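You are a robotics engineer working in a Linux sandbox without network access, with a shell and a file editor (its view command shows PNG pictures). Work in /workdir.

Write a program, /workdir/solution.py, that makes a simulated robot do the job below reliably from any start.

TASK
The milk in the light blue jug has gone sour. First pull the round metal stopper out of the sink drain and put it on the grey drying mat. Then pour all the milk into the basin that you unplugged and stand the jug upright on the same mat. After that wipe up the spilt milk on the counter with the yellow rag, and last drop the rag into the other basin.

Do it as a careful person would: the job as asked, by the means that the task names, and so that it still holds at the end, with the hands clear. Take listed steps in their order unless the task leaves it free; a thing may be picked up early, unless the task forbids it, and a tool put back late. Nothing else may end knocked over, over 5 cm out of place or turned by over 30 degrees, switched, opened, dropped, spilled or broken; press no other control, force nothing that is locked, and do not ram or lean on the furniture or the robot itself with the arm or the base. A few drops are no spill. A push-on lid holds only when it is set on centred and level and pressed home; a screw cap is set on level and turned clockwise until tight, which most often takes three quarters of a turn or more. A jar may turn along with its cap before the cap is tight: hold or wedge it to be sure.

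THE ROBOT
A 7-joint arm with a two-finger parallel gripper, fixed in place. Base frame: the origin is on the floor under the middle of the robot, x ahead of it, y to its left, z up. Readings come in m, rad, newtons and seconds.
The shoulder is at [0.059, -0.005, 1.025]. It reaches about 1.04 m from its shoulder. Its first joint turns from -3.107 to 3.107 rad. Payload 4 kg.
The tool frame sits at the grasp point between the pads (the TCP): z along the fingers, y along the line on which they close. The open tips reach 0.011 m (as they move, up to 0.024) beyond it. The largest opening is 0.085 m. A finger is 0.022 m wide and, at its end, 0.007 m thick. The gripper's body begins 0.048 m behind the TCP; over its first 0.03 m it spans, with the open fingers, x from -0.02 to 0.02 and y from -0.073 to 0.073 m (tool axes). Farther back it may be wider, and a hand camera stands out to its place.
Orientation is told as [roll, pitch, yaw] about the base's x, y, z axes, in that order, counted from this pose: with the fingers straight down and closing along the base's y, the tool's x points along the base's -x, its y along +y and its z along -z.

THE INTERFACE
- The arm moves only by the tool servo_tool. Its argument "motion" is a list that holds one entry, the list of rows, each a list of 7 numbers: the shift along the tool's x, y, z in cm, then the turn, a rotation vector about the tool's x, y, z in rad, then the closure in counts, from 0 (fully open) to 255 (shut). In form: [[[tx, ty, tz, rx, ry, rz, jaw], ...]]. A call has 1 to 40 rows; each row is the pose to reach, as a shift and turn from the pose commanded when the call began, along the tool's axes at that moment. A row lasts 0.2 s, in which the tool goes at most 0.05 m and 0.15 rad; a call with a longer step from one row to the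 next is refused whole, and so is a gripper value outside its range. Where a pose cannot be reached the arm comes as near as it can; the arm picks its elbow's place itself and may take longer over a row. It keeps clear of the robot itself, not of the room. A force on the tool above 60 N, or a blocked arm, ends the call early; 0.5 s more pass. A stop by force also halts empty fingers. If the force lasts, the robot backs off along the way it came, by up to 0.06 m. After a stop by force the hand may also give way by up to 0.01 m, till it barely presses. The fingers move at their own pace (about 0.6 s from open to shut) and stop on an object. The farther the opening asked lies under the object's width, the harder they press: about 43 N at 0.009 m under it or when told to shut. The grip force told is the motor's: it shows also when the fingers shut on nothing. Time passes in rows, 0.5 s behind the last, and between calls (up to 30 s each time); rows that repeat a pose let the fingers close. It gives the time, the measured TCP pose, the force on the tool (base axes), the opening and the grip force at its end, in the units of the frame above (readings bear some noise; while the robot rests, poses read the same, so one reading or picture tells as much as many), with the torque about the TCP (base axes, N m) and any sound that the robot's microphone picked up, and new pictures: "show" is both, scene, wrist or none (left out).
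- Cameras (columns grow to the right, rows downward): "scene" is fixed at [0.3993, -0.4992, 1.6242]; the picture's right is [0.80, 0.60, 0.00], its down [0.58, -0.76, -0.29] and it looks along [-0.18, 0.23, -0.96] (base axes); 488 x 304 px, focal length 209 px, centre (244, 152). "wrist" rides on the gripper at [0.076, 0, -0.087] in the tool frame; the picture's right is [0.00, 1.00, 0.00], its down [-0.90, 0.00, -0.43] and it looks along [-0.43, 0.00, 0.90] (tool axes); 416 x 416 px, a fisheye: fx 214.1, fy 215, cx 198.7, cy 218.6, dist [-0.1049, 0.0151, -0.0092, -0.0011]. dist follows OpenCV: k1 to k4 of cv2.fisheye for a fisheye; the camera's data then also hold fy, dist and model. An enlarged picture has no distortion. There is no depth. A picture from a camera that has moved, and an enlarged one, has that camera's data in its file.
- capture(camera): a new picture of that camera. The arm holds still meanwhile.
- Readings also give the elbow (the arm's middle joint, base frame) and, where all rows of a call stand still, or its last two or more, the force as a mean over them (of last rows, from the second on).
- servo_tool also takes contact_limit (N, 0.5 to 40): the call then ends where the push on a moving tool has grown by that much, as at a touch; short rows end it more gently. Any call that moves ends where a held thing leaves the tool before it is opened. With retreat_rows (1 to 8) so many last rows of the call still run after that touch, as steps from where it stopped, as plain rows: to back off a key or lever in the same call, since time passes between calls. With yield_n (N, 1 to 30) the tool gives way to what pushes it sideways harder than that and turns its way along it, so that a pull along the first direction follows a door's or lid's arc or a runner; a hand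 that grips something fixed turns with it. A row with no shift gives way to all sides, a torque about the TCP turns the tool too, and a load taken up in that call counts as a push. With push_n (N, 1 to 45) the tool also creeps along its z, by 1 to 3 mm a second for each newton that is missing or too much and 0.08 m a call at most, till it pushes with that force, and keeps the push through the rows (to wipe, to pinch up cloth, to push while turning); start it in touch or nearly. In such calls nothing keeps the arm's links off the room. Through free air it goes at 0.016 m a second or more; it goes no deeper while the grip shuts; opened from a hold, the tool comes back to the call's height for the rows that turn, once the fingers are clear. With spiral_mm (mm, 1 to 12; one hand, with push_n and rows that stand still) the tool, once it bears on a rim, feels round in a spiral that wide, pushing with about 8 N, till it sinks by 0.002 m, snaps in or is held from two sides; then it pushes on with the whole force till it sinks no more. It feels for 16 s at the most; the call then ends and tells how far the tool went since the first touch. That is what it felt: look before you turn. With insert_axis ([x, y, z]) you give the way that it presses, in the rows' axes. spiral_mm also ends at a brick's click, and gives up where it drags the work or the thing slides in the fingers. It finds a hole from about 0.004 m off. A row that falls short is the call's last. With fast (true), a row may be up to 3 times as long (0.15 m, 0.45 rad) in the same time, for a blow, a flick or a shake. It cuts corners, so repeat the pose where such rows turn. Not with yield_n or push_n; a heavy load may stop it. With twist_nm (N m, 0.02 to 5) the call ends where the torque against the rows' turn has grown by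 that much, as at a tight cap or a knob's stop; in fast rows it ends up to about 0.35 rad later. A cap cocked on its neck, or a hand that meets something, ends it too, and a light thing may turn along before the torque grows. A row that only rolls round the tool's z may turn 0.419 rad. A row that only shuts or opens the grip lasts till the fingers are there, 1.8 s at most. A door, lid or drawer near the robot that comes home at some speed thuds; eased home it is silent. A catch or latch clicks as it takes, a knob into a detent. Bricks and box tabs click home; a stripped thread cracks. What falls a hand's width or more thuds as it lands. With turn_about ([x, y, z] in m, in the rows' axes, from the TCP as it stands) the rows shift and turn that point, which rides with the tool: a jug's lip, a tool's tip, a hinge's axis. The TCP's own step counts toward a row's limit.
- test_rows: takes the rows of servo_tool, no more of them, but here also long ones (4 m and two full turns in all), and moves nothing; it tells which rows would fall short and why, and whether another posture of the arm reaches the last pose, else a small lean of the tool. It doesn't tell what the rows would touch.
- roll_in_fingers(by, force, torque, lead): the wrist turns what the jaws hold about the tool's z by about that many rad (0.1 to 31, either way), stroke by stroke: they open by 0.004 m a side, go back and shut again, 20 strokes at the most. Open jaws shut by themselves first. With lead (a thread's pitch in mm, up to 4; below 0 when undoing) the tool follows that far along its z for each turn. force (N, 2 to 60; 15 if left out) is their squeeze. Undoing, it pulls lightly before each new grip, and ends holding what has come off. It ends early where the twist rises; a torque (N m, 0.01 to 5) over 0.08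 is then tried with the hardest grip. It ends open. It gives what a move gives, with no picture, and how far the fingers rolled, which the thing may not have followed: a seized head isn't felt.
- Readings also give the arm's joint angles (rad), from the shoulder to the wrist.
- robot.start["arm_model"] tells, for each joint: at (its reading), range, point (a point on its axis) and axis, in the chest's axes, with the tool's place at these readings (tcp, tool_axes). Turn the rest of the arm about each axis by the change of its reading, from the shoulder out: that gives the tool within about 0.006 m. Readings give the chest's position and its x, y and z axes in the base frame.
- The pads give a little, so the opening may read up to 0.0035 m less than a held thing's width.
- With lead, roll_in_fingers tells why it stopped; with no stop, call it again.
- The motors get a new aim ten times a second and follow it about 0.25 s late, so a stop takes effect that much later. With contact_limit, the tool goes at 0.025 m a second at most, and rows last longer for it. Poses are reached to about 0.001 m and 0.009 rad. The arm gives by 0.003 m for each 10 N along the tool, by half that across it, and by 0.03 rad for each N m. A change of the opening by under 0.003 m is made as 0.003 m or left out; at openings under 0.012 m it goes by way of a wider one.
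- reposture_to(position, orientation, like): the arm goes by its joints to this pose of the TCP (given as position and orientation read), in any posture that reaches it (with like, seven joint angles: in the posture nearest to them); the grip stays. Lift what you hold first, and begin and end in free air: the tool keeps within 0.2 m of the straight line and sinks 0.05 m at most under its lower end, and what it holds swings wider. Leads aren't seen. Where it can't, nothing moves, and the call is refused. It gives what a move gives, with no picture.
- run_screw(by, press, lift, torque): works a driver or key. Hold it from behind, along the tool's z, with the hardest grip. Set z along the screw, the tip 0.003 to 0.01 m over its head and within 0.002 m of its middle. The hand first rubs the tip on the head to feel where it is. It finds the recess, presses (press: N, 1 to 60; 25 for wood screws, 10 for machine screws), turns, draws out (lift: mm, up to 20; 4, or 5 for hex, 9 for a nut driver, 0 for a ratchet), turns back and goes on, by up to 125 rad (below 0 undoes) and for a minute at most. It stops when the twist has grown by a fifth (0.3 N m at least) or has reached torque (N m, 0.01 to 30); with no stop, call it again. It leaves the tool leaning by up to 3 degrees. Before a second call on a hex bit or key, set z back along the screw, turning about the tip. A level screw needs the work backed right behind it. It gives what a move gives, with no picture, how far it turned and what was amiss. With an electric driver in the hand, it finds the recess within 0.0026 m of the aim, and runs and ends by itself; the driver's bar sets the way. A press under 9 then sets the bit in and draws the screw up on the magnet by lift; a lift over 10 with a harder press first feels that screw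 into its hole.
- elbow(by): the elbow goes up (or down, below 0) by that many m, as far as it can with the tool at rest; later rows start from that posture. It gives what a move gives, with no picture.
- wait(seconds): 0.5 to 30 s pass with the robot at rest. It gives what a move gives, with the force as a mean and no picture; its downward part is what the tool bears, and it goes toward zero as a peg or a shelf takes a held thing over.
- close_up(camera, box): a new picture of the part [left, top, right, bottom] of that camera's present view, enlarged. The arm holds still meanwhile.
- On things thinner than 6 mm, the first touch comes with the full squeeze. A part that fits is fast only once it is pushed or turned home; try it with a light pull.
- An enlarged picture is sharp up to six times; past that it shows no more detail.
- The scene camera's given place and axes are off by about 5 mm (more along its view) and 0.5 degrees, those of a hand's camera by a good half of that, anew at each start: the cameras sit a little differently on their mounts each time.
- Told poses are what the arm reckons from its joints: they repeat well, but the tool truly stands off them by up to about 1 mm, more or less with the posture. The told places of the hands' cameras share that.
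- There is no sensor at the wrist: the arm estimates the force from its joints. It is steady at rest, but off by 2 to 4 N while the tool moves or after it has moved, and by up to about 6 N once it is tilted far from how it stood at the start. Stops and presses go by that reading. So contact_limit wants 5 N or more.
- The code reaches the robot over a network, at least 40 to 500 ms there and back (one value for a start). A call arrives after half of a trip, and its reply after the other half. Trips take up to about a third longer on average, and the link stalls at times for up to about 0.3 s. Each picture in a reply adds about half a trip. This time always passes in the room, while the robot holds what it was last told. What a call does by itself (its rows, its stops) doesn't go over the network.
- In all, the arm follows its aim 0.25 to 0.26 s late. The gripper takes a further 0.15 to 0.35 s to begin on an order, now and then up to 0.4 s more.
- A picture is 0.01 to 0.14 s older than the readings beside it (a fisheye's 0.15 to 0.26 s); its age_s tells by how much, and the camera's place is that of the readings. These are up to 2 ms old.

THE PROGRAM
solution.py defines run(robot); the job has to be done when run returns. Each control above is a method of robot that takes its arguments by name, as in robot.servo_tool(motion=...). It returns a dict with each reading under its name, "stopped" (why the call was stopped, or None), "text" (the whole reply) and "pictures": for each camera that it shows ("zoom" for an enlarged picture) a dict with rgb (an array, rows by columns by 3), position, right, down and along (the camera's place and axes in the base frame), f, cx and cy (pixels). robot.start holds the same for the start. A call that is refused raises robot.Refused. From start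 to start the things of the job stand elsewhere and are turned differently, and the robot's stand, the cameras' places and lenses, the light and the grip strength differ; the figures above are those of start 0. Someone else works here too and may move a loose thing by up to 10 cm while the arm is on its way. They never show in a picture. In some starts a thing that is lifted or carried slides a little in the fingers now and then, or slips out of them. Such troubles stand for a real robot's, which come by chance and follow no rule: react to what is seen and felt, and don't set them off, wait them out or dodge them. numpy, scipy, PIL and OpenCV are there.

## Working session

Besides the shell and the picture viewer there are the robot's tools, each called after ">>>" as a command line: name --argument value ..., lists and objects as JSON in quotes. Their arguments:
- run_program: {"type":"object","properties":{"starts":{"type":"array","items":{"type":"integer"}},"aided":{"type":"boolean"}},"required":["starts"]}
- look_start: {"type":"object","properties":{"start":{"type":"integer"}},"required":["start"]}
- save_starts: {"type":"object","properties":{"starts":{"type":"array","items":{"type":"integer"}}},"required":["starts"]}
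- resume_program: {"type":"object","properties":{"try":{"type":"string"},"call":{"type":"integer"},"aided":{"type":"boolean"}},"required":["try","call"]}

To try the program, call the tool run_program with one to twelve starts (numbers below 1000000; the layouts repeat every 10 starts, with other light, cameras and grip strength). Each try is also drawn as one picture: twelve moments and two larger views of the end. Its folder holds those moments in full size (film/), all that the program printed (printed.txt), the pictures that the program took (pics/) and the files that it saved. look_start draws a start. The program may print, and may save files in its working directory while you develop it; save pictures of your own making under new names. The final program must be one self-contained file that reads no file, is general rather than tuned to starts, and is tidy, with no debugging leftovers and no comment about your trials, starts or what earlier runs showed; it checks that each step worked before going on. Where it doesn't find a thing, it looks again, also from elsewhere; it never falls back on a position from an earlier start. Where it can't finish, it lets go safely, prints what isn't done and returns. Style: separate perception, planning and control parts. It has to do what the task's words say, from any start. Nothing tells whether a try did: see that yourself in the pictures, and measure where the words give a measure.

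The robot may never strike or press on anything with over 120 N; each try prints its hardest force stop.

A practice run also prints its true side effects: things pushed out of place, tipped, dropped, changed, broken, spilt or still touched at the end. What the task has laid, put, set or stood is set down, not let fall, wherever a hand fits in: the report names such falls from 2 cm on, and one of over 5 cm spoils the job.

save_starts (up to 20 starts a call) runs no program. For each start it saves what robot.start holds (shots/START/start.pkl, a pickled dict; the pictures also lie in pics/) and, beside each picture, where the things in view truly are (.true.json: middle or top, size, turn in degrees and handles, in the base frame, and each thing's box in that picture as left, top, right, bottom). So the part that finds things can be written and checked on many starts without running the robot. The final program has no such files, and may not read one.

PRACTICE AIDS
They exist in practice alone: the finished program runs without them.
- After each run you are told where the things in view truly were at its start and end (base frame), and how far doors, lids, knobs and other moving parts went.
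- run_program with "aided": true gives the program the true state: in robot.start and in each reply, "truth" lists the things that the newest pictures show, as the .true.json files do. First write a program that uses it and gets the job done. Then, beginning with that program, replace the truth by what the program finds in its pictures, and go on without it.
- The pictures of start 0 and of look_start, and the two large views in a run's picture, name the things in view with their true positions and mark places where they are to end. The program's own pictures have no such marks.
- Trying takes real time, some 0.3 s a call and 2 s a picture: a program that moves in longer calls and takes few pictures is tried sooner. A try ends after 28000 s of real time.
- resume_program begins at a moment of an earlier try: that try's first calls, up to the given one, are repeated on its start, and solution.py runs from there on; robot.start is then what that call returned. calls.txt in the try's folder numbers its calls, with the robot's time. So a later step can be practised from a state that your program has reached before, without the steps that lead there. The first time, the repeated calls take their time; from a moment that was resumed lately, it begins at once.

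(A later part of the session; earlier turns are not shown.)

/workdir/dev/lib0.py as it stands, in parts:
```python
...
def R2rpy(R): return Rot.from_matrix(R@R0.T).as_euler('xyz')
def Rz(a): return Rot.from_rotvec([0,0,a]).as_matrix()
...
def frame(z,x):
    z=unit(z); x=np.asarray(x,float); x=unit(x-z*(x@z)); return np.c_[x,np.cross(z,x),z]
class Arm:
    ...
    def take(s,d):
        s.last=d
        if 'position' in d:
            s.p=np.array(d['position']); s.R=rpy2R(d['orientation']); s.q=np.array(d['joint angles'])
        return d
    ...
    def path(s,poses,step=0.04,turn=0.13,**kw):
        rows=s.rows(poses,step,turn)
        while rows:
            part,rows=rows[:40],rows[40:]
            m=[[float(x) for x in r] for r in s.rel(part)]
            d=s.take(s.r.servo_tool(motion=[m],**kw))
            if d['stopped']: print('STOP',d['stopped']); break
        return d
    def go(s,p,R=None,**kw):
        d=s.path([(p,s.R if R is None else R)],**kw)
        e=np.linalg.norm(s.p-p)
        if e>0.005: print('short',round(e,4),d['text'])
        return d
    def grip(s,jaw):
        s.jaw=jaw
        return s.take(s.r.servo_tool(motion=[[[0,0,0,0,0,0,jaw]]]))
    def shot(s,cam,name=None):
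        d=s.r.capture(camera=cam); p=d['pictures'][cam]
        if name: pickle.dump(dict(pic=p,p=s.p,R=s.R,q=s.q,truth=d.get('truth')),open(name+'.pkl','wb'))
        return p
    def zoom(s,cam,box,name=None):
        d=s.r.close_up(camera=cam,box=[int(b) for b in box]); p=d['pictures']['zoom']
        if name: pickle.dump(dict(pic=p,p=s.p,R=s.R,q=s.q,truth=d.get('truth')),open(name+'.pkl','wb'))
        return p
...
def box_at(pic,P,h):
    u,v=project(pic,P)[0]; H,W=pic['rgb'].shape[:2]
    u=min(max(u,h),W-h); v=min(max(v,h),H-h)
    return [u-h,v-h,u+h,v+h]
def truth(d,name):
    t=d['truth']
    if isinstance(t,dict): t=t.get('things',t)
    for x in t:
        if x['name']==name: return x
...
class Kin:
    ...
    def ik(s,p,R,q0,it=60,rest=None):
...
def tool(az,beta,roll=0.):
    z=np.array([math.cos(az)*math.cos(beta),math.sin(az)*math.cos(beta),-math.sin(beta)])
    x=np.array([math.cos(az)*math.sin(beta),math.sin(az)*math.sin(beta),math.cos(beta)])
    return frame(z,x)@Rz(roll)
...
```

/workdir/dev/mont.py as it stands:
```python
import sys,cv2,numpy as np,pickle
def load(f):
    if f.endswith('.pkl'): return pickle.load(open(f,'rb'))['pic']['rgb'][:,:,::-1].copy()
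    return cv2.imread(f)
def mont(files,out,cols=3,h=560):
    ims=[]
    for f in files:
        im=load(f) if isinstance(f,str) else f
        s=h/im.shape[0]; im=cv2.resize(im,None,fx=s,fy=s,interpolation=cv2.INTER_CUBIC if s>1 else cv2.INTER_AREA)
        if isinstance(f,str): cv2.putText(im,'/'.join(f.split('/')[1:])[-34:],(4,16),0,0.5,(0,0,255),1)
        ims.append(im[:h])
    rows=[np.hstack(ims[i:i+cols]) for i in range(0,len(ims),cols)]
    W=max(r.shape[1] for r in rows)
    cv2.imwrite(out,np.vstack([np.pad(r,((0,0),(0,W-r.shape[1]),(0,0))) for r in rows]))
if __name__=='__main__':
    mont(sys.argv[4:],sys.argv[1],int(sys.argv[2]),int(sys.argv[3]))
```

View /workdir/v/a.png

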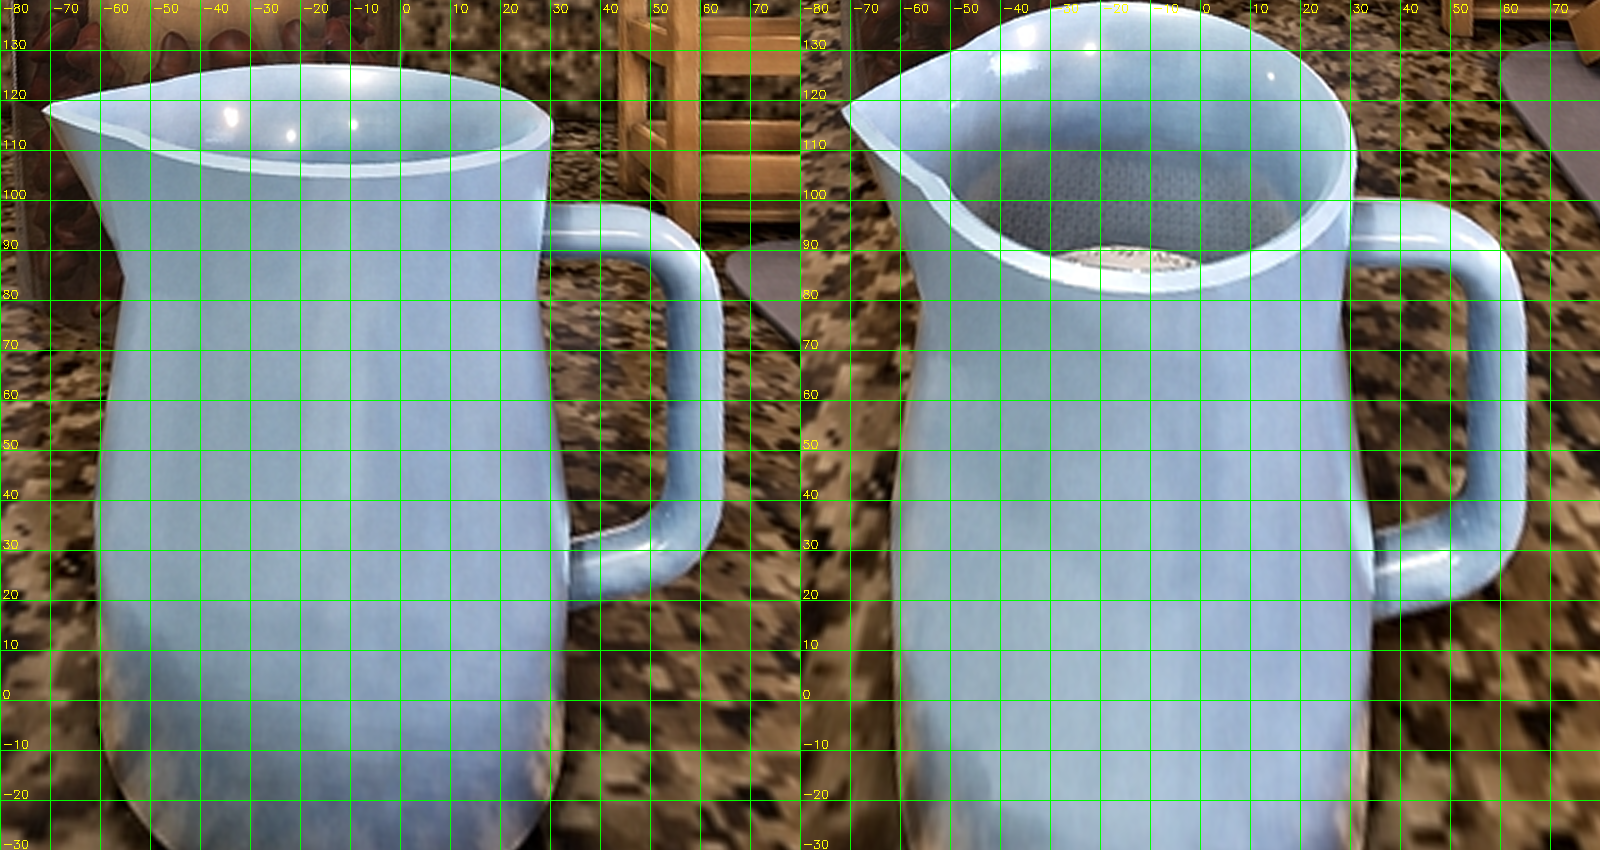

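```bash
cd /workdir; cat >> dev/lib0.py <<'EOF'
SH=np.array([0.06,0.,0.])
NEUT=tool(0,math.pi/2)
def cyl(p,R):
    az=math.atan2(p[1],p[0]-SH[0])
    return np.r_[az,math.hypot(p[1],p[0]-SH[0]),p[2],Rot.from_matrix(Rz(-az)@R@NEUT.T).as_rotvec()]
def uncyl(c):
    return SH+[c[1]*math.cos(c[0]),c[1]*math.sin(c[0]),c[2]],Rz(c[0])@Rot.from_rotvec(c[3:]).as_matrix()@NEUT
def swing(a,p,R,step=0.04,turn=0.13,**kw):
    c0,c1=cyl(a.p,a.R),cyl(np.asarray(p,float),R)
    n=int(max(abs(c1[0]-c0[0])*max(c0[1],c1[1])/step*1.1+abs(c1[1]-c0[1])/step+abs(c1[2]-c0[2])/step,(np.linalg.norm(c1[3:]-c0[3:])+abs(c1[0]-c0[0]))/turn*1.1))+1
    d=a.path([uncyl(c0+(c1-c0)*i/n) for i in range(1,n+1)],step=step,turn=turn,**kw)
    if np.linalg.norm(a.p-p)>0.006: print('short',d['text'])
    return d
def azim(p): return math.atan2(p[1],p[0]-SH[0])
def hor(a): return np.array([math.cos(a),math.sin(a),0.])
UP=np.array([0,0,1.])
def info(a,tag):
    d=a.last
    extra=[l for l in d['text'].split('\n') if not any(l.startswith(k) for k in ('clock','position','orientation','force','wrist_torque','width','grasp_force','joint','elbow','chest'))]
    print(tag,'t',d['clock'],'p',d['position'],'F',d['force'],'T',d['wrist_torque'],'w',d['width'],'g',d['grasp_force'],'q',np.round(a.q,2).tolist(),extra or '')
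def home(a):
    j7=a.q[6]
    a.path([(a.p,a.R@Rz(j7*k/4)) for k in range(1,5)],turn=0.38)
EOF
cat > dev/e3.py <<'EOF'
def run(robot):
    a=Arm(robot); s=robot.start
    st=np.array(truth(s,'sink stopper')['centre']); mat=truth(s,'drying mat'); J=truth(s,'milk jug')
    ky=math.radians(truth(s,'washing-up sink')['yaw']); K=Rz(ky)
    home(a); info(a,'home')
    R=tool(azim(st),1.25)
    swing(a,st*[1,1,0]+[0,0,1.05],R); a.jaw=110
    a.go(st*[1,1,0]+[0,0,0.80]); info(a,'above')
    w=a.shot('wrist'); a.zoom('wrist',box_at(w,st,70),'st0')
    a.go(st*[1,1,0]+[0,0,0.765]-0.012*a.R[:,2]*[1,1,0],step=0.01,contact_limit=8); info(a,'down')
    a.grip(255); info(a,'grip')
    w=a.shot('wrist'); a.zoom('wrist',box_at(w,st,90),'st1')
    for i in range(6):
        a.go(a.p+[0,0,0.004],step=0.002); info(a,'pull')
    a.go(a.p*[1,1,0]+[0,0,1.02]); info(a,'up')
    d=robot.capture(camera='wrist'); print(truth(d,'sink stopper'))
    spot=np.array(mat['centre'])+K@[-0.235+0.07,-0.225+0.07,0]
    swing(a,spot*[1,1,0]+[0,0,1.02],tool(azim(spot),1.25)); info(a,'over')
    a.go(spot+[0,0,0.06]); a.go(spot+[0,0,0.02],step=0.004,contact_limit=6); info(a,'set')
    a.grip(110); a.go(a.p+[0,0,0.12])
    d=robot.capture(camera='wrist'); print(truth(d,'sink stopper'))
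    # jug
    d=robot.capture(camera='scene'); J=truth(d,'milk jug') or J; print(J)
    hy=math.radians(J['yaw']); ax=np.array(J['centre'])-0.011*hor(hy); ax[2]=0.915
    beta=math.radians(55); R=tool(hy+math.pi,beta)
    g=ax+0.072*hor(hy)+UP*0.078
    pre=g-0.08*R[:,2]
    swing(a,np.array([0.35,0.3,1.15]),tool(0.8,1.3))
    swing(a,pre+[0,0,0.05],R); a.go(pre); info(a,'pre')
    a.shot('wrist','j0')
    a.go(g,step=0.01,contact_limit=8); info(a,'at')
    a.grip(255); info(a,'grip')
    a.shot('wrist','j1')
    a.go(g+[0,0,0.02],step=0.005); d=robot.wait(seconds=2); a.take(d); info(a,'lift')
    d=robot.capture(camera='wrist'); print(truth(d,'milk jug'))
    a.go(g+[0,0,0.08],step=0.015)
    Rj=Rz(hy); Gp=Rj.T@(g-ax); GR=Rj.T@R
    lip=np.array([-0.058,0,0.118])
    def pose(lp,hyaw,tilt):
        Rj=Rz(hyaw)@Rot.from_rotvec([0,-tilt,0]).as_matrix()
        return lp+Rj@(Gp-lip),Rj@GR
    hp=ky-math.pi/2
    L=st*[1,1,0]+K@[-0.03,0.0,0]
    p,R=pose(L+[0,0,1.10],hp,0); swing(a,p,R,step=0.025,turn=0.08); info(a,'basin')
    d=robot.capture(camera='wrist'); print(truth(d,'milk jug'))
    t0=0
    for t1 in (30,45,55,65,75,85,95,105,115):
        a.path([pose(L+[0,0,np.interp(t,[0,50,115],[1.10,0.94,0.90])],hp,math.radians(t)) for t in np.linspace(t0,t1,int((t1-t0)/2)+1)[1:]]); t0=t1
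        info(a,'tilt%d'%t1)
        d=robot.capture(camera='wrist'); print(truth(d,'milk jug'))
        if t1 in (65,85,115): a.zoom('scene',box_at(s['pictures']['scene'],L+[0,0,0.9],50),'p%d'%t1)
    a.take(robot.wait(seconds=3)); info(a,'wait'); a.shot('wrist','j2')
    a.path([pose(L+[0,0,np.interp(t,[0,50,115],[1.10,0.94,0.90])],hp,math.radians(t)) for t in np.linspace(115,0,24)[1:]])
    a.take(robot.wait(seconds=1)); info(a,'back'); a.shot('wrist','j3')
    spot=np.array(mat['centre'])+K@[-0.235+0.2,-0.225+0.07,0]
    hq=ky-math.radians(120)
    R=Rz(hq)@GR; p=spot+Rz(hq)@Gp
    swing(a,p+[0,0,0.08],R,step=0.03); a.go(p+[0,0,0.02]); a.go(p-[0,0,0.01],step=0.004,contact_limit=6); info(a,'set')
    a.grip(110); a.go(a.p-0.08*a.R[:,2],step=0.02); a.go(a.p+[0,0,0.1])
    d=robot.capture(camera='wrist'); print(truth(d,'milk jug'))
EOF
cat dev/lib0.py dev/e3.py > solution.py
```

```text
(no output)
```

>>> run_program --starts '[7]' --aided true

```text
start 7: the program ran to its end; ended at 109 s after 71 calls; force stops 0; side effects: none; picture: runs/005_start7/film.png
truly, at the start (base frame, m): sink stopper middle [0.617, -0.08, 0.742], turned 0.0 degrees; drying mat middle [0.605, 0.498, 0.917], turned -1.0 degrees; milk jug middle [0.225, 0.475, 0.975], turned -71.0 degrees; washing-up sink middle [0.617, -0.08, 0.811], turned 0.0 degrees; yellow rag middle [0.524, -0.276, 0.915], its own corners [[0.443, -0.304, 0.884], [0.598, -0.306, 0.881], [0.604, -0.247, 0.896], [0.448, -0.244, 0.894]], 47% lying open; disposer sink middle [0.617, -0.475, 0.824], turned 0.0 degrees
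truly, at the end (base frame, m): sink stopper middle [0.442, 0.345, 0.935], turned 47.0 degrees; drying mat middle [0.605, 0.498, 0.917], turned -1.0 degrees; milk jug middle [0.236, 0.445, 0.975], turned -71.0 degrees; washing-up sink middle [0.617, -0.08, 0.811], turned 0.0 degrees; yellow rag middle [0.524, -0.276, 0.915], its own corners [[0.443, -0.304, 0.884], [0.598, -0.306, 0.881], [0.604, -0.247, 0.896], [0.448, -0.244, 0.894]], 47% lying open; disposer sink middle [0.617, -0.475, 0.824], turned 0.0 degrees; bamboo dish rack middle [0.618, 0.57, 1.046], turned -1.0 degrees; tall candle middle [0.807, 0.361, 1.021], turned -30.0 degrees
truly, parts that move: faucet lever turns from 0 (shut) to 28 (open) degrees: -0 at the start, -0 to -0 on the way, -0 at the end; faucet spout turns from -45 (shut) to 45 (open) degrees: 33 at the start, 33 to 33 on the way, 33 at the end; faucet mixer turns from -40 (shut) to 40 (open) degrees: 30 at the start, 30 to 30 on the way, 30 at the end; first sink cabinet door turns from 0 (shut) to 90 (open) degrees: 0 at the start, 0 to 0 on the way, 0 at the end; disposer plate turns from 0 (shut) to 360 (open) degrees: 0 at the start, 0 to 0 on the way, 0 at the end; narrow drawer slides from 0 (shut) to 420 (open) mm: 0 at the start, 0 to 0 on the way, 0 at the end
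8] T [0.03, 0.26, -0.21] w 0.0 g 21.9 q [0.27, 0.59, 0.55, 1.29, 0.22, 1.24, 1.69] 
{'name': 'milk jug', 'centre': [0.236, 0.445, 0.975], 'size': [0.137, 0.092, 0.12], 'yaw': -71.0, 'tilt': 0, 'foot_top_z': [0.915, 1.035], 'handles': [[0.256, 0.387, 0.98]]}
tilt75 t 76.3 p [0.5874, -0.1516, 1.0399] F [3.0, -1.9, 4.1] T [0.27, 0.39, -0.43] w 0.0 g 22.8 q [0.43, 0.62, 0.61, 1.33, 0.37, 1.24, 1.54] 
{'name': 'milk jug', 'centre': [0.236, 0.445, 0.975], 'size': [0.137, 0.092, 0.12], 'yaw': -71.0, 'tilt': 0, 'foot_top_z': [0.915, 1.035], 'handles': [[0.256, 0.387, 0.98]]}
tilt85 t 78.3 p [0.5865, -0.1309, 1.0442] F [-1.1, 0.2, 0.5] T [-0.37, 0.1, 0.02] w 0.0 g 22.1 q [0.57, 0.69, 0.67, 1.36, 0.49, 1.27, 1.39] 
{'name': 'milk jug', 'centre': [0.236, 0.445, 0.975], 'size': [0.137, 0.092, 0.12], 'yaw': -71.0, 'tilt': 0, 'foot_top_z': [0.915, 1.035], 'handles': [[0.256, 0.387, 0.98]]}
tilt95 t 80.5 p [0.5869, -0.1089, 1.0457] F [1.4, -1.8, 2.6] T [-0.06, 0.13, -0.37] w 0.0 g 22.7 q [0.68, 0.77, 0.72, 1.38, 0.58, 1.3, 1.27] 
{'name': 'milk jug', 'centre': [0.236, 0.445, 0.975], 'size': [0.137, 0.092, 0.12], 'yaw': -71.0, 'tilt': 0, 'foot_top_z': [0.915, 1.035], 'handles': [[0.256, 0.387, 0.98]]}
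tilt105 t 82.5 p [0.5873, -0.0849, 1.0416] F [0.2, -0.8, 3.2] T [-0.11, 0.15, -0.19] w 0.0 g 22.4 q [0.77, 0.9, 0.78, 1.36, 0.63, 1.35, 1.19] 
{'name': 'milk jug', 'centre': [0.236, 0.445, 0.975], 'size': [0.137, 0.092, 0.12], 'yaw': -71.0, 'tilt': 0, 'foot_top_z': [0.915, 1.035], 'handles': [[0.256, 0.387, 0.98]]}
tilt115 t 84.4 p [0.5871, -0.0613, 1.0346] F [-1.1, -1.3, 4.5] T [0.11, 0.05, -0.01] w 0.0 g 22.4 q [0.83, 1.03, 0.8, 1.34, 0.69, 1.42, 1.1] 
{'name': 'milk jug', 'centre': [0.236, 0.445, 0.975], 'size': [0.137, 0.092, 0.12], 'yaw': -71.0, 'tilt': 0, 'foot_top_z': [0.915, 1.035], 'handles': [[0.256, 0.387, 0.98]]}
wait t 88.6 p [0.587, -0.0613, 1.0341] F [-1.2, -1.1, 4.3] T [0.02, 0.06, -0.02] w 0.0 g 21.9 q [0.83, 1.03, 0.8, 1.34, 0.69, 1.42, 1.1] ['mean force: [-1.23, -1.06, 4.25]']
back t 95.9 p [0.5867, -0.2102, 1.0601] F [0.5, -4.4, -1.3] T [0.72, 0.14, 0.04] w 0.0 g 22.3 q [-0.63, 0.95, 0.04, 0.48, -0.58, 2.05, 2.04] ['mean force: [0.53, -4.41, -1.37]']
set t 104.4 p [0.5339, 0.28, 0.9851] F [1.8, -3.3, 0.5] T [0.45, 0.3, 0.21] w 0.0 g 22.1 q [0.26, 0.36, -0.07, 1.83, -0.7, 0.59, 1.25] 
{'name': 'milk jug', 'centre': [0.236, 0.445, 0.975], 'size': [0.137, 0.092, 0.12], 'yaw': -71.0, 'tilt': 0, 'foot_top_z': [0.915, 1.035], 'handles': [[0.256, 0.387, 0.98]]}
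```

```bash
cd /workdir; R=runs/005_start7; head -30 $R/printed.txt | cut -c1-260; python3 dev/mont.py v/a.png 4 420 $R/st0.pkl $R/st1.pkl $R/j0.pkl $R/j1.pkl
```

```text
home t 2.8 p [0.3767, -0.014, 1.216] F [0.4, -2.0, 0.8] T [0.37, 0.11, -0.01] w 0.0851 g 0.0 q [1.27, 0.31, 1.86, 1.31, -0.31, 1.9, 0.96] 
above t 8.8 p [0.6176, -0.08, 0.8007] F [2.9, -3.7, -1.3] T [0.53, 0.39, 0.13] w 0.0485 g 0.2 q [0.51, 1.01, 1.14, 1.8, -1.37, 0.92, 1.07] 
down t 11.4 p [0.6127, -0.08, 0.7647] F [2.0, -2.9, 1.2] T [0.36, 0.33, 0.09] w 0.0481 g 0.0 q [0.48, 1.05, 1.08, 1.83, -1.46, 0.86, 1.15] 
grip t 13.2 p [0.6134, -0.0795, 0.7654] F [2.1, -2.1, 0.7] T [0.17, 0.36, 0.06] w 0.0213 g 29.9 q [0.5, 1.06, 1.09, 1.83, -1.47, 0.87, 1.14] ['mean force: [1.98, -1.8, 1.05]']
pull t 15.8 p [0.6124, -0.0801, 0.7685] F [1.1, -2.4, -0.7] T [0.27, 0.34, 0.04] w 0.0213 g 29.4 q [0.49, 1.05, 1.1, 1.83, -1.46, 0.87, 1.14] 
pull t 17.1 p [0.6129, -0.0798, 0.7718] F [1.0, -1.9, -2.4] T [0.27, 0.03, 0.07] w 0.0213 g 29.8 q [0.5, 1.05, 1.1, 1.83, -1.45, 0.88, 1.13] 
pull t 18.3 p [0.6128, -0.0798, 0.7763] F [1.3, -0.2, 0.6] T [0.0, 0.26, -0.07] w 0.0213 g 30.0 q [0.5, 1.04, 1.11, 1.83, -1.44, 0.88, 1.13] 
pull t 19.6 p [0.6135, -0.0801, 0.781] F [1.4, -1.1, -0.6] T [0.19, 0.26, -0.13] w 0.0213 g 29.8 q [0.5, 1.03, 1.11, 1.83, -1.42, 0.88, 1.12] 
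pull t 20.9 p [0.6134, -0.0802, 0.7841] F [1.9, -2.3, -1.1] T [0.3, 0.29, -0.02] w 0.0213 g 29.8 q [0.5, 1.03, 1.12, 1.82, -1.42, 0.89, 1.11] 
pull t 22.2 p [0.6133, -0.0802, 0.7886] F [1.3, -1.1, -0.8] T [0.24, 0.15, 0.06] w 0.0213 g 30.1 q [0.5, 1.02, 1.12, 1.82, -1.4, 0.89, 1.1] 
up t 24.2 p [0.6128, -0.0802, 1.0204] F [0.1, -2.9, -1.1] T [0.4, 0.06, 0.11] w 0.0213 g 29.7 q [0.62, 0.73, 1.44, 1.52, -0.94, 1.28, 0.72] 
{'name': 'sink stopper', 'centre': [0.616, -0.08, 0.997], 'size': [0.078, 0.078, 0.033], 'yaw': -2.0, 'tilt': 2, 'foot_top_z': [0.979, 1.015], 'handles': [[0.616, -0.08, 1.007]]}
over t 28.3 p [0.4381, 0.3433, 1.0186] F [3.2, -3.6, -0.7] T [0.54, 0.5, 0.23] w 0.0213 g 29.3 q [1.63, 0.63, 1.49, 1.69, -0.85, 1.18, 0.73] 
STOP stopped in row 6: the force on the tool changed by as much as was asked; the commanded pose now lies on the row's line, as far along as the tool got
short 0.0227 clock: 31.3
position: [0.4404, 0.343, 0.9597]
orientation: [0.002, 0.321, -2.409]
force: [1.2, -1.4, -0.6]
wrist_torque: [0.25, 0.26, 0.08]
width: 0.0213
grasp_force: 29.7
joint angles: [1.585, 0.688, 1.393, 1.798, -0.951, 1.054, 0.826]
elbow: [0.067, 0.272, 1.346]
joints allow a turn about the tool's z of: [4.014, -4.014]
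chest position: [0.0001, 0.0001, 1.0245]
chest axes: [[1.0, 0.0, 0.0], [0.0, 1.0, 0.0], [0.0, 0.0, 1.0]]
stopped in row 6: the force on the tool changed by as much as was asked; the commanded pose now lies on the row's line, as far along as the tool got
set t 31.3 p [0.4404, 0.343, 0.9597] F [1.2, -1.4, -0.6] T [0.25, 0.26, 0.08] w 0.0213 g 29.7 q [1.58, 0.69, 1.39, 1.8, -0.95, 1.05, 0.83] ["stopped in row 6: the force on the tool changed by as much as was asked; the commanded pose now lies on the row's line,
{'name': 'sink stopper', 'centre': [0.442, 0.345, 0.935], 'size': [0.078, 0.078, 0.033], 'yaw': 47.0, 'tilt': 0, 'foot_top_z': [0.919, 0.952], 'handles': [[0.442, 0.345, 0.945]]}
{'name': 'milk jug', 'centre': [0.225, 0.475, 0.975], 'size': [0.137, 0.092, 0.12], 'yaw': -71.0, 'tilt': 0, 'foot_top_z': [0.915, 1.035], 'handles': [[0.245, 0.417, 0.98]]}
```

View /workdir/v/a.png

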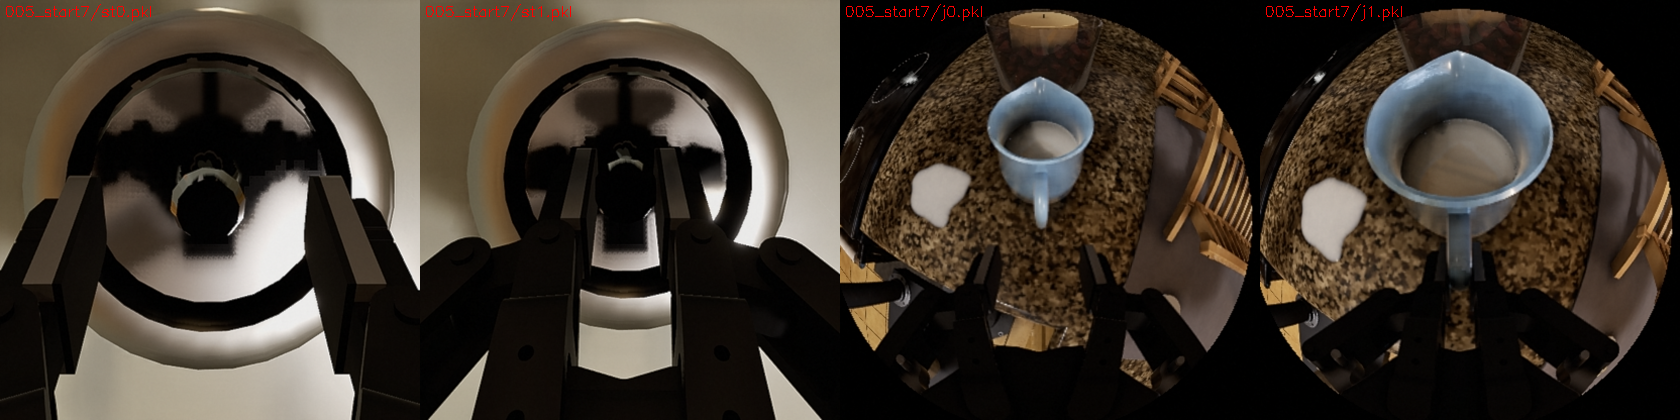

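```bash
cd /workdir; R=runs/005_start7; sed -n 31,60p $R/printed.txt | cut -c1-330
```

```text
pre t 41.7 p [0.2589, 0.3731, 1.0583] F [0.4, -6.0, -0.2] T [0.74, 0.02, -0.11] w 0.0488 g 0.1 q [1.58, 0.14, 1.04, 1.93, -0.81, 1.14, 1.7] 
at t 45.8 p [0.2455, 0.4171, 0.993] F [1.5, -2.7, -1.8] T [0.45, 0.27, 0.05] w 0.0488 g 0.0 q [1.56, 0.31, 0.97, 2.0, -1.04, 1.04, 1.86] 
grip t 47.3 p [0.2455, 0.4171, 0.9929] F [1.4, -3.0, -1.8] T [0.47, 0.24, 0.04] w 0.0108 g 29.7 q [1.56, 0.31, 0.97, 2.01, -1.04, 1.04, 1.87] ['mean force: [1.48, -2.87, -1.77]']
lift t 51.9 p [0.2444, 0.4179, 1.0117] F [1.1, -4.7, -4.4] T [0.26, 0.11, -0.08] w 0.0108 g 29.9 q [1.59, 0.28, 0.98, 1.96, -0.97, 1.05, 1.78] ['mean force: [1.07, -4.74, -4.48]']
{'name': 'milk jug', 'centre': [0.225, 0.474, 0.983], 'size': [0.137, 0.092, 0.12], 'yaw': -71.0, 'tilt': 10, 'foot_top_z': [0.911, 1.055], 'handles': [[0.244, 0.418, 0.999]]}
STOP stopped in row 5: the held thing left the tool; the commanded pose is now the measured one
basin t 64.0 p [0.5861, -0.2104, 1.0604] F [1.6, -4.6, -1.3] T [0.76, 0.29, 0.09] w 0.0 g 21.9 q [-0.61, 0.94, 0.14, 0.5, -0.65, 2.05, 2.07] 
{'name': 'milk jug', 'centre': [0.236, 0.445, 0.975], 'size': [0.137, 0.092, 0.12], 'yaw': -71.0, 'tilt': 0, 'foot_top_z': [0.915, 1.035], 'handles': [[0.256, 0.387, 0.98]]}
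tilt30 t 67.9 p [0.587, -0.2132, 1.0346] F [-0.1, -1.7, 1.2] T [0.24, 0.07, 0.07] w 0.0 g 22.1 q [-0.3, 0.68, 0.31, 0.93, -0.27, 1.6, 2.11] 
{'name': 'milk jug', 'centre': [0.236, 0.445, 0.975], 'size': [0.137, 0.092, 0.12], 'yaw': -71.0, 'tilt': 0, 'foot_top_z': [0.915, 1.035], 'handles': [[0.256, 0.387, 0.98]]}
tilt45 t 70.3 p [0.5871, -0.1995, 1.0197] F [1.2, -2.5, 1.1] T [0.33, 0.24, 0.0] w 0.0 g 22.6 q [-0.07, 0.61, 0.39, 1.14, -0.06, 1.36, 1.97] 
{'name': 'milk jug', 'centre': [0.236, 0.445, 0.975], 'size': [0.137, 0.092, 0.12], 'yaw': -71.0, 'tilt': 0, 'foot_top_z': [0.915, 1.035], 'handles': [[0.256, 0.387, 0.98]]}
tilt55 t 72.2 p [0.5865, -0.1877, 1.0208] F [1.6, -3.3, 1.7] T [0.33, 0.23, -0.04] w 0.0 g 22.7 q [0.11, 0.59, 0.49, 1.23, 0.07, 1.27, 1.84] 
{'name': 'milk jug', 'centre': [0.236, 0.445, 0.975], 'size': [0.137, 0.092, 0.12], 'yaw': -71.0, 'tilt': 0, 'foot_top_z': [0.915, 1.035], 'handles': [[0.256, 0.387, 0.98]]}
tilt65 t 74.2 p [0.5874, -0.1714, 1.0317] F [2.1, -1.0, 0.8] T [0.03, 0.26, -0.21] w 0.0 g 21.9 q [0.27, 0.59, 0.55, 1.29, 0.22, 1.24, 1.69] 
{'name': 'milk jug', 'centre': [0.236, 0.445, 0.975], 'size': [0.137, 0.092, 0.12], 'yaw': -71.0, 'tilt': 0, 'foot_top_z': [0.915, 1.035], 'handles': [[0.256, 0.387, 0.98]]}
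tilt75 t 76.3 p [0.5874, -0.1516, 1.0399] F [3.0, -1.9, 4.1] T [0.27, 0.39, -0.43] w 0.0 g 22.8 q [0.43, 0.62, 0.61, 1.33, 0.37, 1.24, 1.54] 
{'name': 'milk jug', 'centre': [0.236, 0.445, 0.975], 'size': [0.137, 0.092, 0.12], 'yaw': -71.0, 'tilt': 0, 'foot_top_z': [0.915, 1.035], 'handles': [[0.256, 0.387, 0.98]]}
tilt85 t 78.3 p [0.5865, -0.1309, 1.0442] F [-1.1, 0.2, 0.5] T [-0.37, 0.1, 0.02] w 0.0 g 22.1 q [0.57, 0.69, 0.67, 1.36, 0.49, 1.27, 1.39] 
{'name': 'milk jug', 'centre': [0.236, 0.445, 0.975], 'size': [0.137, 0.092, 0.12], 'yaw': -71.0, 'tilt': 0, 'foot_top_z': [0.915, 1.035], 'handles': [[0.256, 0.387, 0.98]]}
tilt95 t 80.5 p [0.5869, -0.1089, 1.0457] F [1.4, -1.8, 2.6] T [-0.06, 0.13, -0.37] w 0.0 g 22.7 q [0.68, 0.77, 0.72, 1.38, 0.58, 1.3, 1.27] 
{'name': 'milk jug', 'centre': [0.236, 0.445, 0.975], 'size': [0.137, 0.092, 0.12], 'yaw': -71.0, 'tilt': 0, 'foot_top_z': [0.915, 1.035], 'handles': [[0.256, 0.387, 0.98]]}
tilt105 t 82.5 p [0.5873, -0.0849, 1.0416] F [0.2, -0.8, 3.2] T [-0.11, 0.15, -0.19] w 0.0 g 22.4 q [0.77, 0.9, 0.78, 1.36, 0.63, 1.35, 1.19] 
{'name': 'milk jug', 'centre': [0.236, 0.445, 0.975], 'size': [0.137, 0.092, 0.12], 'yaw': -71.0, 'tilt': 0, 'foot_top_z': [0.915, 1.035], 'handles': [[0.256, 0.387, 0.98]]}
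tilt115 t 84.4 p [0.5871, -0.0613, 1.0346] F [-1.1, -1.3, 4.5] T [0.11, 0.05, -0.01] w 0.0 g 22.4 q [0.83, 1.03, 0.8, 1.34, 0.69, 1.42, 1.1] 
{'name': 'milk jug', 'centre': [0.236, 0.445, 0.975], 'size': [0.137, 0.092, 0.12], 'yaw': -71.0, 'tilt': 0, 'foot_top_z': [0.915, 1.035], 'handles': [[0.256, 0.387, 0.98]]}
wait t 88.6 p [0.587, -0.0613, 1.0341] F [-1.2, -1.1, 4.3] T [0.02, 0.06, -0.02] w 0.0 g 21.9 q [0.83, 1.03, 0.8, 1.34, 0.69, 1.42, 1.1] ['mean force: [-1.23, -1.06, 4.25]']
back t 95.9 p [0.5867, -0.2102, 1.0601] F [0.5, -4.4, -1.3] T [0.72, 0.14, 0.04] w 0.0 g 22.3 q [-0.63, 0.95, 0.04, 0.48, -0.58, 2.05, 2.04] ['mean force: [0.53, -4.41, -1.37]']
set t 104.4 p [0.5339, 0.28, 0.9851] F [1.8, -3.3, 0.5] T [0.45, 0.3, 0.21] w 0.0 g 22.1 q [0.26, 0.36, -0.07, 1.83, -0.7, 0.59, 1.25] 
{'name': 'milk jug', 'centre': [0.236, 0.445, 0.975], 'size': [0.137, 0.092, 0.12], 'yaw': -71.0, 'tilt': 0, 'foot_top_z': [0.915, 1.035], 'handles': [[0.256, 0.387, 0.98]]}
```

```bash
cd /workdir; cat > dev/e4.py <<'EOF'
def jugt(robot,cam='wrist'):
    d=robot.capture(camera=cam); J=truth(d,'milk jug'); return J
def run(robot):
    a=Arm(robot); s=robot.start; K=Kin(s)
    J=truth(s,'milk jug')
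    az=azim(J['centre'])
    p=SH+hor(az)*0.36+UP*1.15; R=tool(az,1.3)
    q,e=K.ik(p,R,[az,0.4,0,1.4,0,1.0,0])
    a.take(robot.reposture_to(position=[float(x) for x in p],orientation=[float(x) for x in R2rpy(R)],like=[float(x) for x in q]))
    for name in ['h90','h55deep','h70deep','rim','h55']:
        J=jugt(robot); hy=math.radians(J['yaw']); ax=np.array(J['centre'])-0.011*hor(hy); ax[2]=0.915
        if name=='rim':
            wa=hy+math.radians(40)
            c=[frame(-UP,hor(wa+k*math.pi/2)) for k in (1,-1)]
            R=max(c,key=lambda R:R[:,0]@hor(az)); g=ax+0.040*hor(wa)+UP*0.108; a.jaw=150
        else:
            b,r,z=dict(h90=(90,0.071,0.082),h55deep=(55,0.066,0.083),h70deep=(70,0.063,0.086),h55=(55,0.072,0.078))[name]
            R=tool(hy+math.pi,math.radians(b)); g=ax+r*hor(hy)+UP*z; a.jaw=150
        pre=g-0.06*R[:,2]
        swing(a,pre+[0,0,0.03],R); a.go(pre)
        a.go(g,step=0.01,contact_limit=8); info(a,name+' at')
        a.grip(255); info(a,'grip')
        a.go(g+[0,0,0.025],step=0.005); info(a,'lift'); J=jugt(robot); print('   ',J['tilt'],J['foot_top_z'],J['centre'])
        a.take(robot.wait(seconds=5)); J=jugt(robot); print('   ',J['tilt'],J['foot_top_z'],J['centre'])
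        a.go(g,step=0.005,contact_limit=8); a.grip(150); a.go(pre,step=0.02); a.go(pre+[0,0,0.03])
EOF
cat dev/lib0.py dev/e4.py > solution.py
```

```text
(no output)
```

>>> run_program --starts '[7,17,4]' --aided true

```text
start 7: the program ran to its end; ended at 112 s after 66 calls; force stops 0; side effects: none; picture: runs/006_start7/film.png
truly, at the start (base frame, m): sink stopper middle [0.617, -0.08, 0.742], turned 0.0 degrees; drying mat middle [0.605, 0.498, 0.917], turned -1.0 degrees; milk jug middle [0.225, 0.475, 0.975], turned -71.0 degrees; washing-up sink middle [0.617, -0.08, 0.811], turned 0.0 degrees; yellow rag middle [0.524, -0.276, 0.915], its own corners [[0.443, -0.304, 0.884], [0.598, -0.306, 0.881], [0.604, -0.247, 0.896], [0.448, -0.244, 0.894]], 47% lying open; disposer sink middle [0.617, -0.475, 0.824], turned 0.0 degrees
truly, at the end (base frame, m): sink stopper middle [0.617, -0.08, 0.742], turned 0.0 degrees; drying mat middle [0.605, 0.498, 0.917], turned -1.0 degrees; milk jug middle [0.245, 0.429, 0.975], turned -72.0 degrees; washing-up sink middle [0.617, -0.08, 0.811], turned 0.0 degrees; yellow rag middle [0.524, -0.276, 0.915], its own corners [[0.443, -0.304, 0.884], [0.598, -0.306, 0.881], [0.604, -0.247, 0.896], [0.448, -0.244, 0.894]], 47% lying open; disposer sink middle [0.617, -0.475, 0.824], turned 0.0 degrees; glass candle middle [0.16, 0.68, 0.993], turned 0.0 degrees; bamboo dish rack middle [0.618, 0.57, 1.046], turned -1.0 degrees; narrow drawer middle [0.115, 0.533, 0.765], slid to 0.0 (shut 0.0, open 0.42); bamboo cutlery holder middle [0.428, 0.771, 0.99], turned 0.0 degrees
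truly, parts that move: narrow drawer slides from 0 (shut) to 420 (open) mm: 0 at the start, 0 to 0 on the way, 0 at the end
-5.5, -1.1]
wrist_torque: [0.33, 0.04, -0.03]
width: 0.0104
grasp_force: 29.7
joint angles: [0.864, 0.216, -0.141, 1.745, -0.286, 0.967, 0.986]
elbow: [0.1219, 0.064, 1.4359]
joints allow a turn about the tool's z of: [4.189, -3.316]
chest position: [0.0001, 0.0001, 1.0245]
chest axes: [[1.0, 0.0, 0.0], [0.0, 1.0, 0.0], [0.0, 0.0, 1.0]]
stopped in row 3: the force on the tool changed by as much as was asked; the commanded pose now lies on the row's line, as far along as the tool got
rim at t 76.2 p [0.2672, 0.4395, 1.0231] F [2.0, -3.6, 1.2] T [0.53, 0.3, 0.02] w 0.0352 g 0.1 q [1.1, 0.45, -0.04, 1.36, 0.02, 1.34, -0.06] 
grip t 77.5 p [0.266, 0.4406, 1.0243] F [0.5, -1.0, 3.8] T [0.85, 1.02, -0.11] w 0.0076 g 29.5 q [1.09, 0.44, -0.05, 1.35, 0.0, 1.34, -0.05] ['mean force: [0.77, -2.37, 2.52]']
lift t 79.1 p [0.2683, 0.4384, 1.0474] F [3.3, -1.8, -4.6] T [0.14, 0.33, -0.1] w 0.0068 g 30.2 q [1.11, 0.43, -0.03, 1.3, 0.02, 1.41, -0.05] 
    6 [0.927, 1.065] [0.243, 0.443, 0.996]
    6 [0.928, 1.065] [0.243, 0.443, 0.996]
STOP stopped in row 5: the force on the tool changed by as much as was asked; the commanded pose now lies on the row's line, as far along as the tool got
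h55 at t 98.0 p [0.2678, 0.3876, 0.9931] F [0.5, -4.9, -1.6] T [0.76, 0.21, -0.19] w 0.0352 g 0.1 q [0.54, 0.26, -0.17, 1.94, -0.72, 0.9, 1.74] 
grip t 99.5 p [0.268, 0.3874, 0.9931] F [0.2, -5.3, -1.7] T [0.81, 0.15, -0.2] w 0.0108 g 29.8 q [0.54, 0.26, -0.17, 1.94, -0.72, 0.9, 1.74] ['mean force: [0.36, -5.07, -1.63]']
lift t 101.1 p [0.2681, 0.3873, 1.0172] F [1.9, -3.9, -7.9] T [0.19, 0.3, -0.06] w 0.0108 g 29.7 q [0.55, 0.23, -0.16, 1.89, -0.67, 0.96, 1.66] 
    13 [0.911, 1.06] [0.244, 0.441, 0.985]
    13 [0.91, 1.06] [0.244, 0.441, 0.985]
STOP stopped in row 3: the force on the tool changed by as much as was asked; the commanded pose now lies on the row's line, as far along as the tool got
short 0.0211 clock: 108.7
position: [0.269, 0.387, 1.0141]
orientation: [0.003, 0.618, -1.155]
force: [2.3, -5.4, -3.6]
wrist_torque: [0.67, 0.17, -0.11]
width: 0.0108
grasp_force: 29.6
joint angles: [0.527, 0.229, -0.169, 1.911, -0.703, 0.944, 1.703]
elbow: [0.145, 0.0429, 1.4351]
joints allow a turn about the tool's z of: [4.887, -1.396]
chest position: [0.0001, 0.0002, 1.0245]
chest axes: [[1.0, 0.0, 0.0], [0.0, 1.0, -0.0001], [0.0, 0.0001, 1.0]]
stopped in row 3: the force on the tool changed by as much as was asked; the commanded pose now lies on the row's line, as far along as the tool got

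start 17: the program ran to its end; ended at 132 s after 66 calls; force stops 0; side effects: none; picture: runs/006_start17/film.png
truly, at the start (base frame, m): sink stopper middle [0.617, -0.08, 0.742], turned 0.0 degrees; drying mat middle [0.605, 0.498, 0.917], turned -1.0 degrees; milk jug middle [0.225, 0.475, 0.975], turned -71.0 degrees; washing-up sink middle [0.617, -0.08, 0.811], turned 0.0 degrees; yellow rag middle [0.524, -0.276, 0.915], its own corners [[0.443, -0.304, 0.884], [0.598, -0.306, 0.881], [0.604, -0.247, 0.896], [0.448, -0.244, 0.894]], 47% lying open; disposer sink middle [0.617, -0.475, 0.824], turned 0.0 degrees; loofah scrubber middle [0.64, -0.274, 0.938]; faucet lever middle [0.833, -0.275, 1.063], turned to -0.0 degrees (shut 0.0, open 28.0)
truly, at the end (base frame, m): sink stopper middle [0.617, -0.08, 0.742], turned 0.0 degrees; drying mat middle [0.605, 0.498, 0.917], turned -1.0 degrees; milk jug middle [0.238, 0.436, 0.975], turned -75.0 degrees; washing-up sink middle [0.617, -0.08, 0.811], turned 0.0 degrees; yellow rag middle [0.524, -0.276, 0.915], its own corners [[0.443, -0.304, 0.884], [0.598, -0.306, 0.881], [0.604, -0.247, 0.896], [0.448, -0.244, 0.894]], 47% lying open; disposer sink middle [0.617, -0.475, 0.824], turned 0.0 degrees; glass candle middle [0.16, 0.68, 0.993], turned 0.0 degrees; narrow drawer middle [0.115, 0.533, 0.765], slid to 0.0 (shut 0.0, open 0.42); bamboo dish rack middle [0.618, 0.57, 1.046], turned -1.0 degrees
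truly, parts that move: faucet lever turns from 0 (shut) to 28 (open) degrees: -0 at the start, -0 to -0 on the way, -0 at the end; narrow drawer slides from 0 (shut) to 420 (open) mm: 0 at the start, 0 to 0 on the way, 0 at the end
-0.07, 0.11, 0.01] w 0.0351 g 0.1 q [0.88, 0.25, -0.08, 1.79, -0.34, 0.92, 1.13] 
grip t 65.4 p [0.2483, 0.4112, 1.0009] F [0.5, -1.4, 2.0] T [-0.01, 0.18, 0.04] w 0.0105 g 35.9 q [0.88, 0.25, -0.08, 1.79, -0.34, 0.92, 1.13] ['mean force: [0.65, -0.88, 2.17]']
lift t 67.5 p [0.2485, 0.4103, 1.0258] F [0.9, 0.3, -5.8] T [-0.46, 0.0, 0.01] w 0.0105 g 35.6 q [0.88, 0.22, -0.08, 1.74, -0.32, 1.0, 1.1] 
    6 [0.928, 1.061] [0.233, 0.457, 0.994]
    12 [0.916, 1.061] [0.234, 0.453, 0.988]
STOP stopped in row 3: the force on the tool changed by as much as was asked; the commanded pose now lies on the row's line, as far along as the tool got
short 0.0199 clock: 76.4
position: [0.2481, 0.4103, 1.0209]
orientation: [-0.005, 0.353, -1.241]
force: [0.9, -1.0, -4.0]
wrist_torque: [-0.35, 0.01, 0.04]
width: 0.0105
grasp_force: 36.0
joint angles: [0.873, 0.227, -0.082, 1.751, -0.326, 0.984, 1.108]
elbow: [0.124, 0.069, 1.4349]
joints allow a turn about the tool's z of: [4.363, -2.094]
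chest position: [0.0002, -0.0001, 1.0247]
chest axes: [[1.0, 0.0, 0.0], [0.0, 1.0, 0.0], [0.0, 0.0, 1.0]]
stopped in row 3: the force on the tool changed by as much as was asked; the commanded pose now lies on the row's line, as far along as the tool got
rim at t 88.9 p [0.2601, 0.4286, 1.0231] F [-0.4, -0.3, 0.3] T [0.09, -0.13, -0.12] w 0.0351 g 0.1 q [1.16, 0.41, 0.05, 1.41, -0.02, 1.32, -0.18] 
grip t 90.7 p [0.2585, 0.4306, 1.0251] F [-2.0, 2.5, 2.2] T [0.38, 0.54, -0.27] w 0.0072 g 35.6 q [1.14, 0.41, 0.04, 1.41, -0.05, 1.32, -0.17] ['mean force: [-1.33, 1.32, 1.28]']
lift t 92.6 p [0.2622, 0.4273, 1.0462] F [0.0, 0.1, -6.8] T [-0.18, -0.14, -0.23] w 0.0069 g 35.7 q [1.16, 0.4, 0.05, 1.35, -0.02, 1.39, -0.18] 
    3 [0.931, 1.061] [0.237, 0.437, 0.996]
    4 [0.931, 1.061] [0.237, 0.437, 0.996]
STOP stopped in row 5: the force on the tool changed by as much as was asked; the commanded pose now lies on the row's line, as far along as the tool got
h55 at t 114.8 p [0.2532, 0.3771, 0.9933] F [1.6, -0.1, 2.0] T [-0.2, 0.03, 0.28] w 0.0351 g 0.0 q [0.72, 0.16, 0.0, 2.07, -0.8, 0.79, 1.67] 
grip t 116.3 p [0.2535, 0.3768, 0.9936] F [1.1, -0.4, 2.4] T [-0.19, 0.06, 0.22] w 0.0108 g 35.8 q [0.71, 0.16, 0.01, 2.07, -0.8, 0.8, 1.67] ['mean force: [1.39, -0.37, 2.28]']
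lift t 118.3 p [0.2538, 0.378, 1.0182] F [0.3, 0.4, -4.5] T [-0.56, -0.14, -0.13] w 0.0108 g 35.8 q [0.72, 0.12, 0.01, 2.02, -0.75, 0.86, 1.59] 
    0 [0.939, 1.06] [0.239, 0.436, 0.999]
    0 [0.939, 1.06] [0.239, 0.437, 0.999]

start 4: the program ran to its end; ended at 113 s after 66 calls; force stops 0; side effects: none; picture: runs/006_start4/film.png
truly, at the start (base frame, m): sink stopper middle [0.451, -0.422, 0.742], turned -45.0 degrees; drying mat middle [0.858, -0.129, 0.917], turned -46.0 degrees; milk jug middle [0.52, 0.197, 0.975], turned 170.0 degrees; washing-up sink middle [0.451, -0.422, 0.811], turned -45.0 degrees; yellow rag middle [0.246, -0.495, 0.915], its own corners [[0.169, -0.457, 0.884], [0.278, -0.569, 0.881], [0.324, -0.531, 0.896], [0.215, -0.419, 0.894]], 47% lying open; disposer sink middle [0.171, -0.701, 0.824], turned -45.0 degrees; loofah scrubber middle [0.33, -0.575, 0.938]
truly, at the end (base frame, m): sink stopper middle [0.451, -0.422, 0.742], turned -45.0 degrees; drying mat middle [0.858, -0.129, 0.917], turned -46.0 degrees; milk jug middle [0.456, 0.182, 0.975], turned -172.0 degrees; washing-up sink middle [0.451, -0.422, 0.811], turned -45.0 degrees; yellow rag middle [0.246, -0.495, 0.915], its own corners [[0.169, -0.457, 0.884], [0.278, -0.569, 0.881], [0.324, -0.531, 0.896], [0.215, -0.419, 0.894]], 47% lying open; disposer sink middle [0.171, -0.701, 0.824], turned -45.0 degrees; narrow drawer middle [0.528, 0.367, 0.765], slid to 0.0 (shut 0.0, open 0.42); glass candle middle [0.665, 0.439, 0.993], turned -45.0 degrees
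truly, parts that move: narrow drawer slides from 0 (shut) to 420 (open) mm: 0 at the start, 0 to 0 on the way, 0 at the end
.3]
wrist_torque: [-0.09, 0.06, 0.1]
width: 0.0104
grasp_force: 27.0
joint angles: [0.607, 0.138, -0.019, 1.85, 0.279, 0.895, -0.812]
elbow: [0.1099, 0.0279, 1.4419]
joints allow a turn about the tool's z of: [2.269, -4.014]
chest position: [-0.0002, 0.0, 1.025]
chest axes: [[1.0, 0.0, 0.0], [0.0, 1.0, 0.0], [0.0, 0.0, 1.0]]
stopped in row 3: the force on the tool changed by as much as was asked; the commanded pose now lies on the row's line, as far along as the tool got
rim at t 75.6 p [0.4591, 0.1622, 1.022] F [-0.9, -1.6, 1.2] T [0.16, -0.19, 0.14] w 0.0352 g 0.0 q [0.46, 0.31, 0.1, 1.56, -0.04, 1.27, -1.11] 
grip t 77.2 p [0.4603, 0.1628, 1.0238] F [1.7, -0.4, 2.8] T [0.5, -0.55, -0.05] w 0.0077 g 26.9 q [0.45, 0.3, 0.1, 1.57, -0.04, 1.25, -1.1] ['mean force: [0.4, -0.95, 2.06]']
lift t 78.9 p [0.4582, 0.162, 1.0466] F [-0.2, -0.4, -7.0] T [-0.3, 0.19, -0.09] w 0.0068 g 26.4 q [0.46, 0.3, 0.11, 1.5, -0.03, 1.35, -1.11] 
    4 [0.931, 1.063] [0.47, 0.187, 0.997]
    4 [0.931, 1.063] [0.47, 0.187, 0.997]
STOP stopped in row 5: the force on the tool changed by as much as was asked; the commanded pose now lies on the row's line, as far along as the tool got
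h55 at t 98.1 p [0.4085, 0.1753, 0.9933] F [-0.6, -1.8, 0.1] T [0.08, -0.14, 0.22] w 0.0343 g 0.1 q [0.56, -0.03, -0.16, 2.28, 0.74, 0.48, -1.18] 
grip t 99.5 p [0.4083, 0.1752, 0.9936] F [-1.1, -2.2, 0.4] T [0.15, -0.19, 0.11] w 0.0109 g 26.8 q [0.56, -0.03, -0.16, 2.28, 0.74, 0.48, -1.18] ['mean force: [-0.94, -2.11, 0.32]']
lift t 101.2 p [0.409, 0.1765, 1.0165] F [0.2, -0.7, -6.6] T [-0.21, 0.26, -0.03] w 0.0109 g 26.6 q [0.57, -0.06, -0.14, 2.21, 0.6, 0.56, -1.01] 
    11 [0.914, 1.059] [0.468, 0.184, 0.986]
    13 [0.911, 1.059] [0.468, 0.184, 0.985]
STOP stopped in row 3: the force on the tool changed by as much as was asked; the commanded pose now lies on the row's line, as far along as the tool got
short 0.0208 clock: 108.9
position: [0.4088, 0.1757, 1.0138]
orientation: [0.006, 0.613, -3.004]
force: [-1.7, -1.5, -1.5]
wrist_torque: [-0.18, 0.29, 0.08]
width: 0.0109
grasp_force: 26.4
joint angles: [0.559, -0.065, -0.152, 2.236, 0.648, 0.534, -1.068]
elbow: [0.0389, -0.02, 1.445]
joints allow a turn about the tool's z of: [2.094, -4.189]
chest position: [-0.0002, -0.0001, 1.025]
chest axes: [[1.0, 0.0, 0.0], [0.0, 1.0, 0.0001], [0.0, -0.0001, 1.0]]
stopped in row 3: the force on the tool changed by as much as was asked; the commanded pose now lies on the row's line, as far along as the tool got
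```

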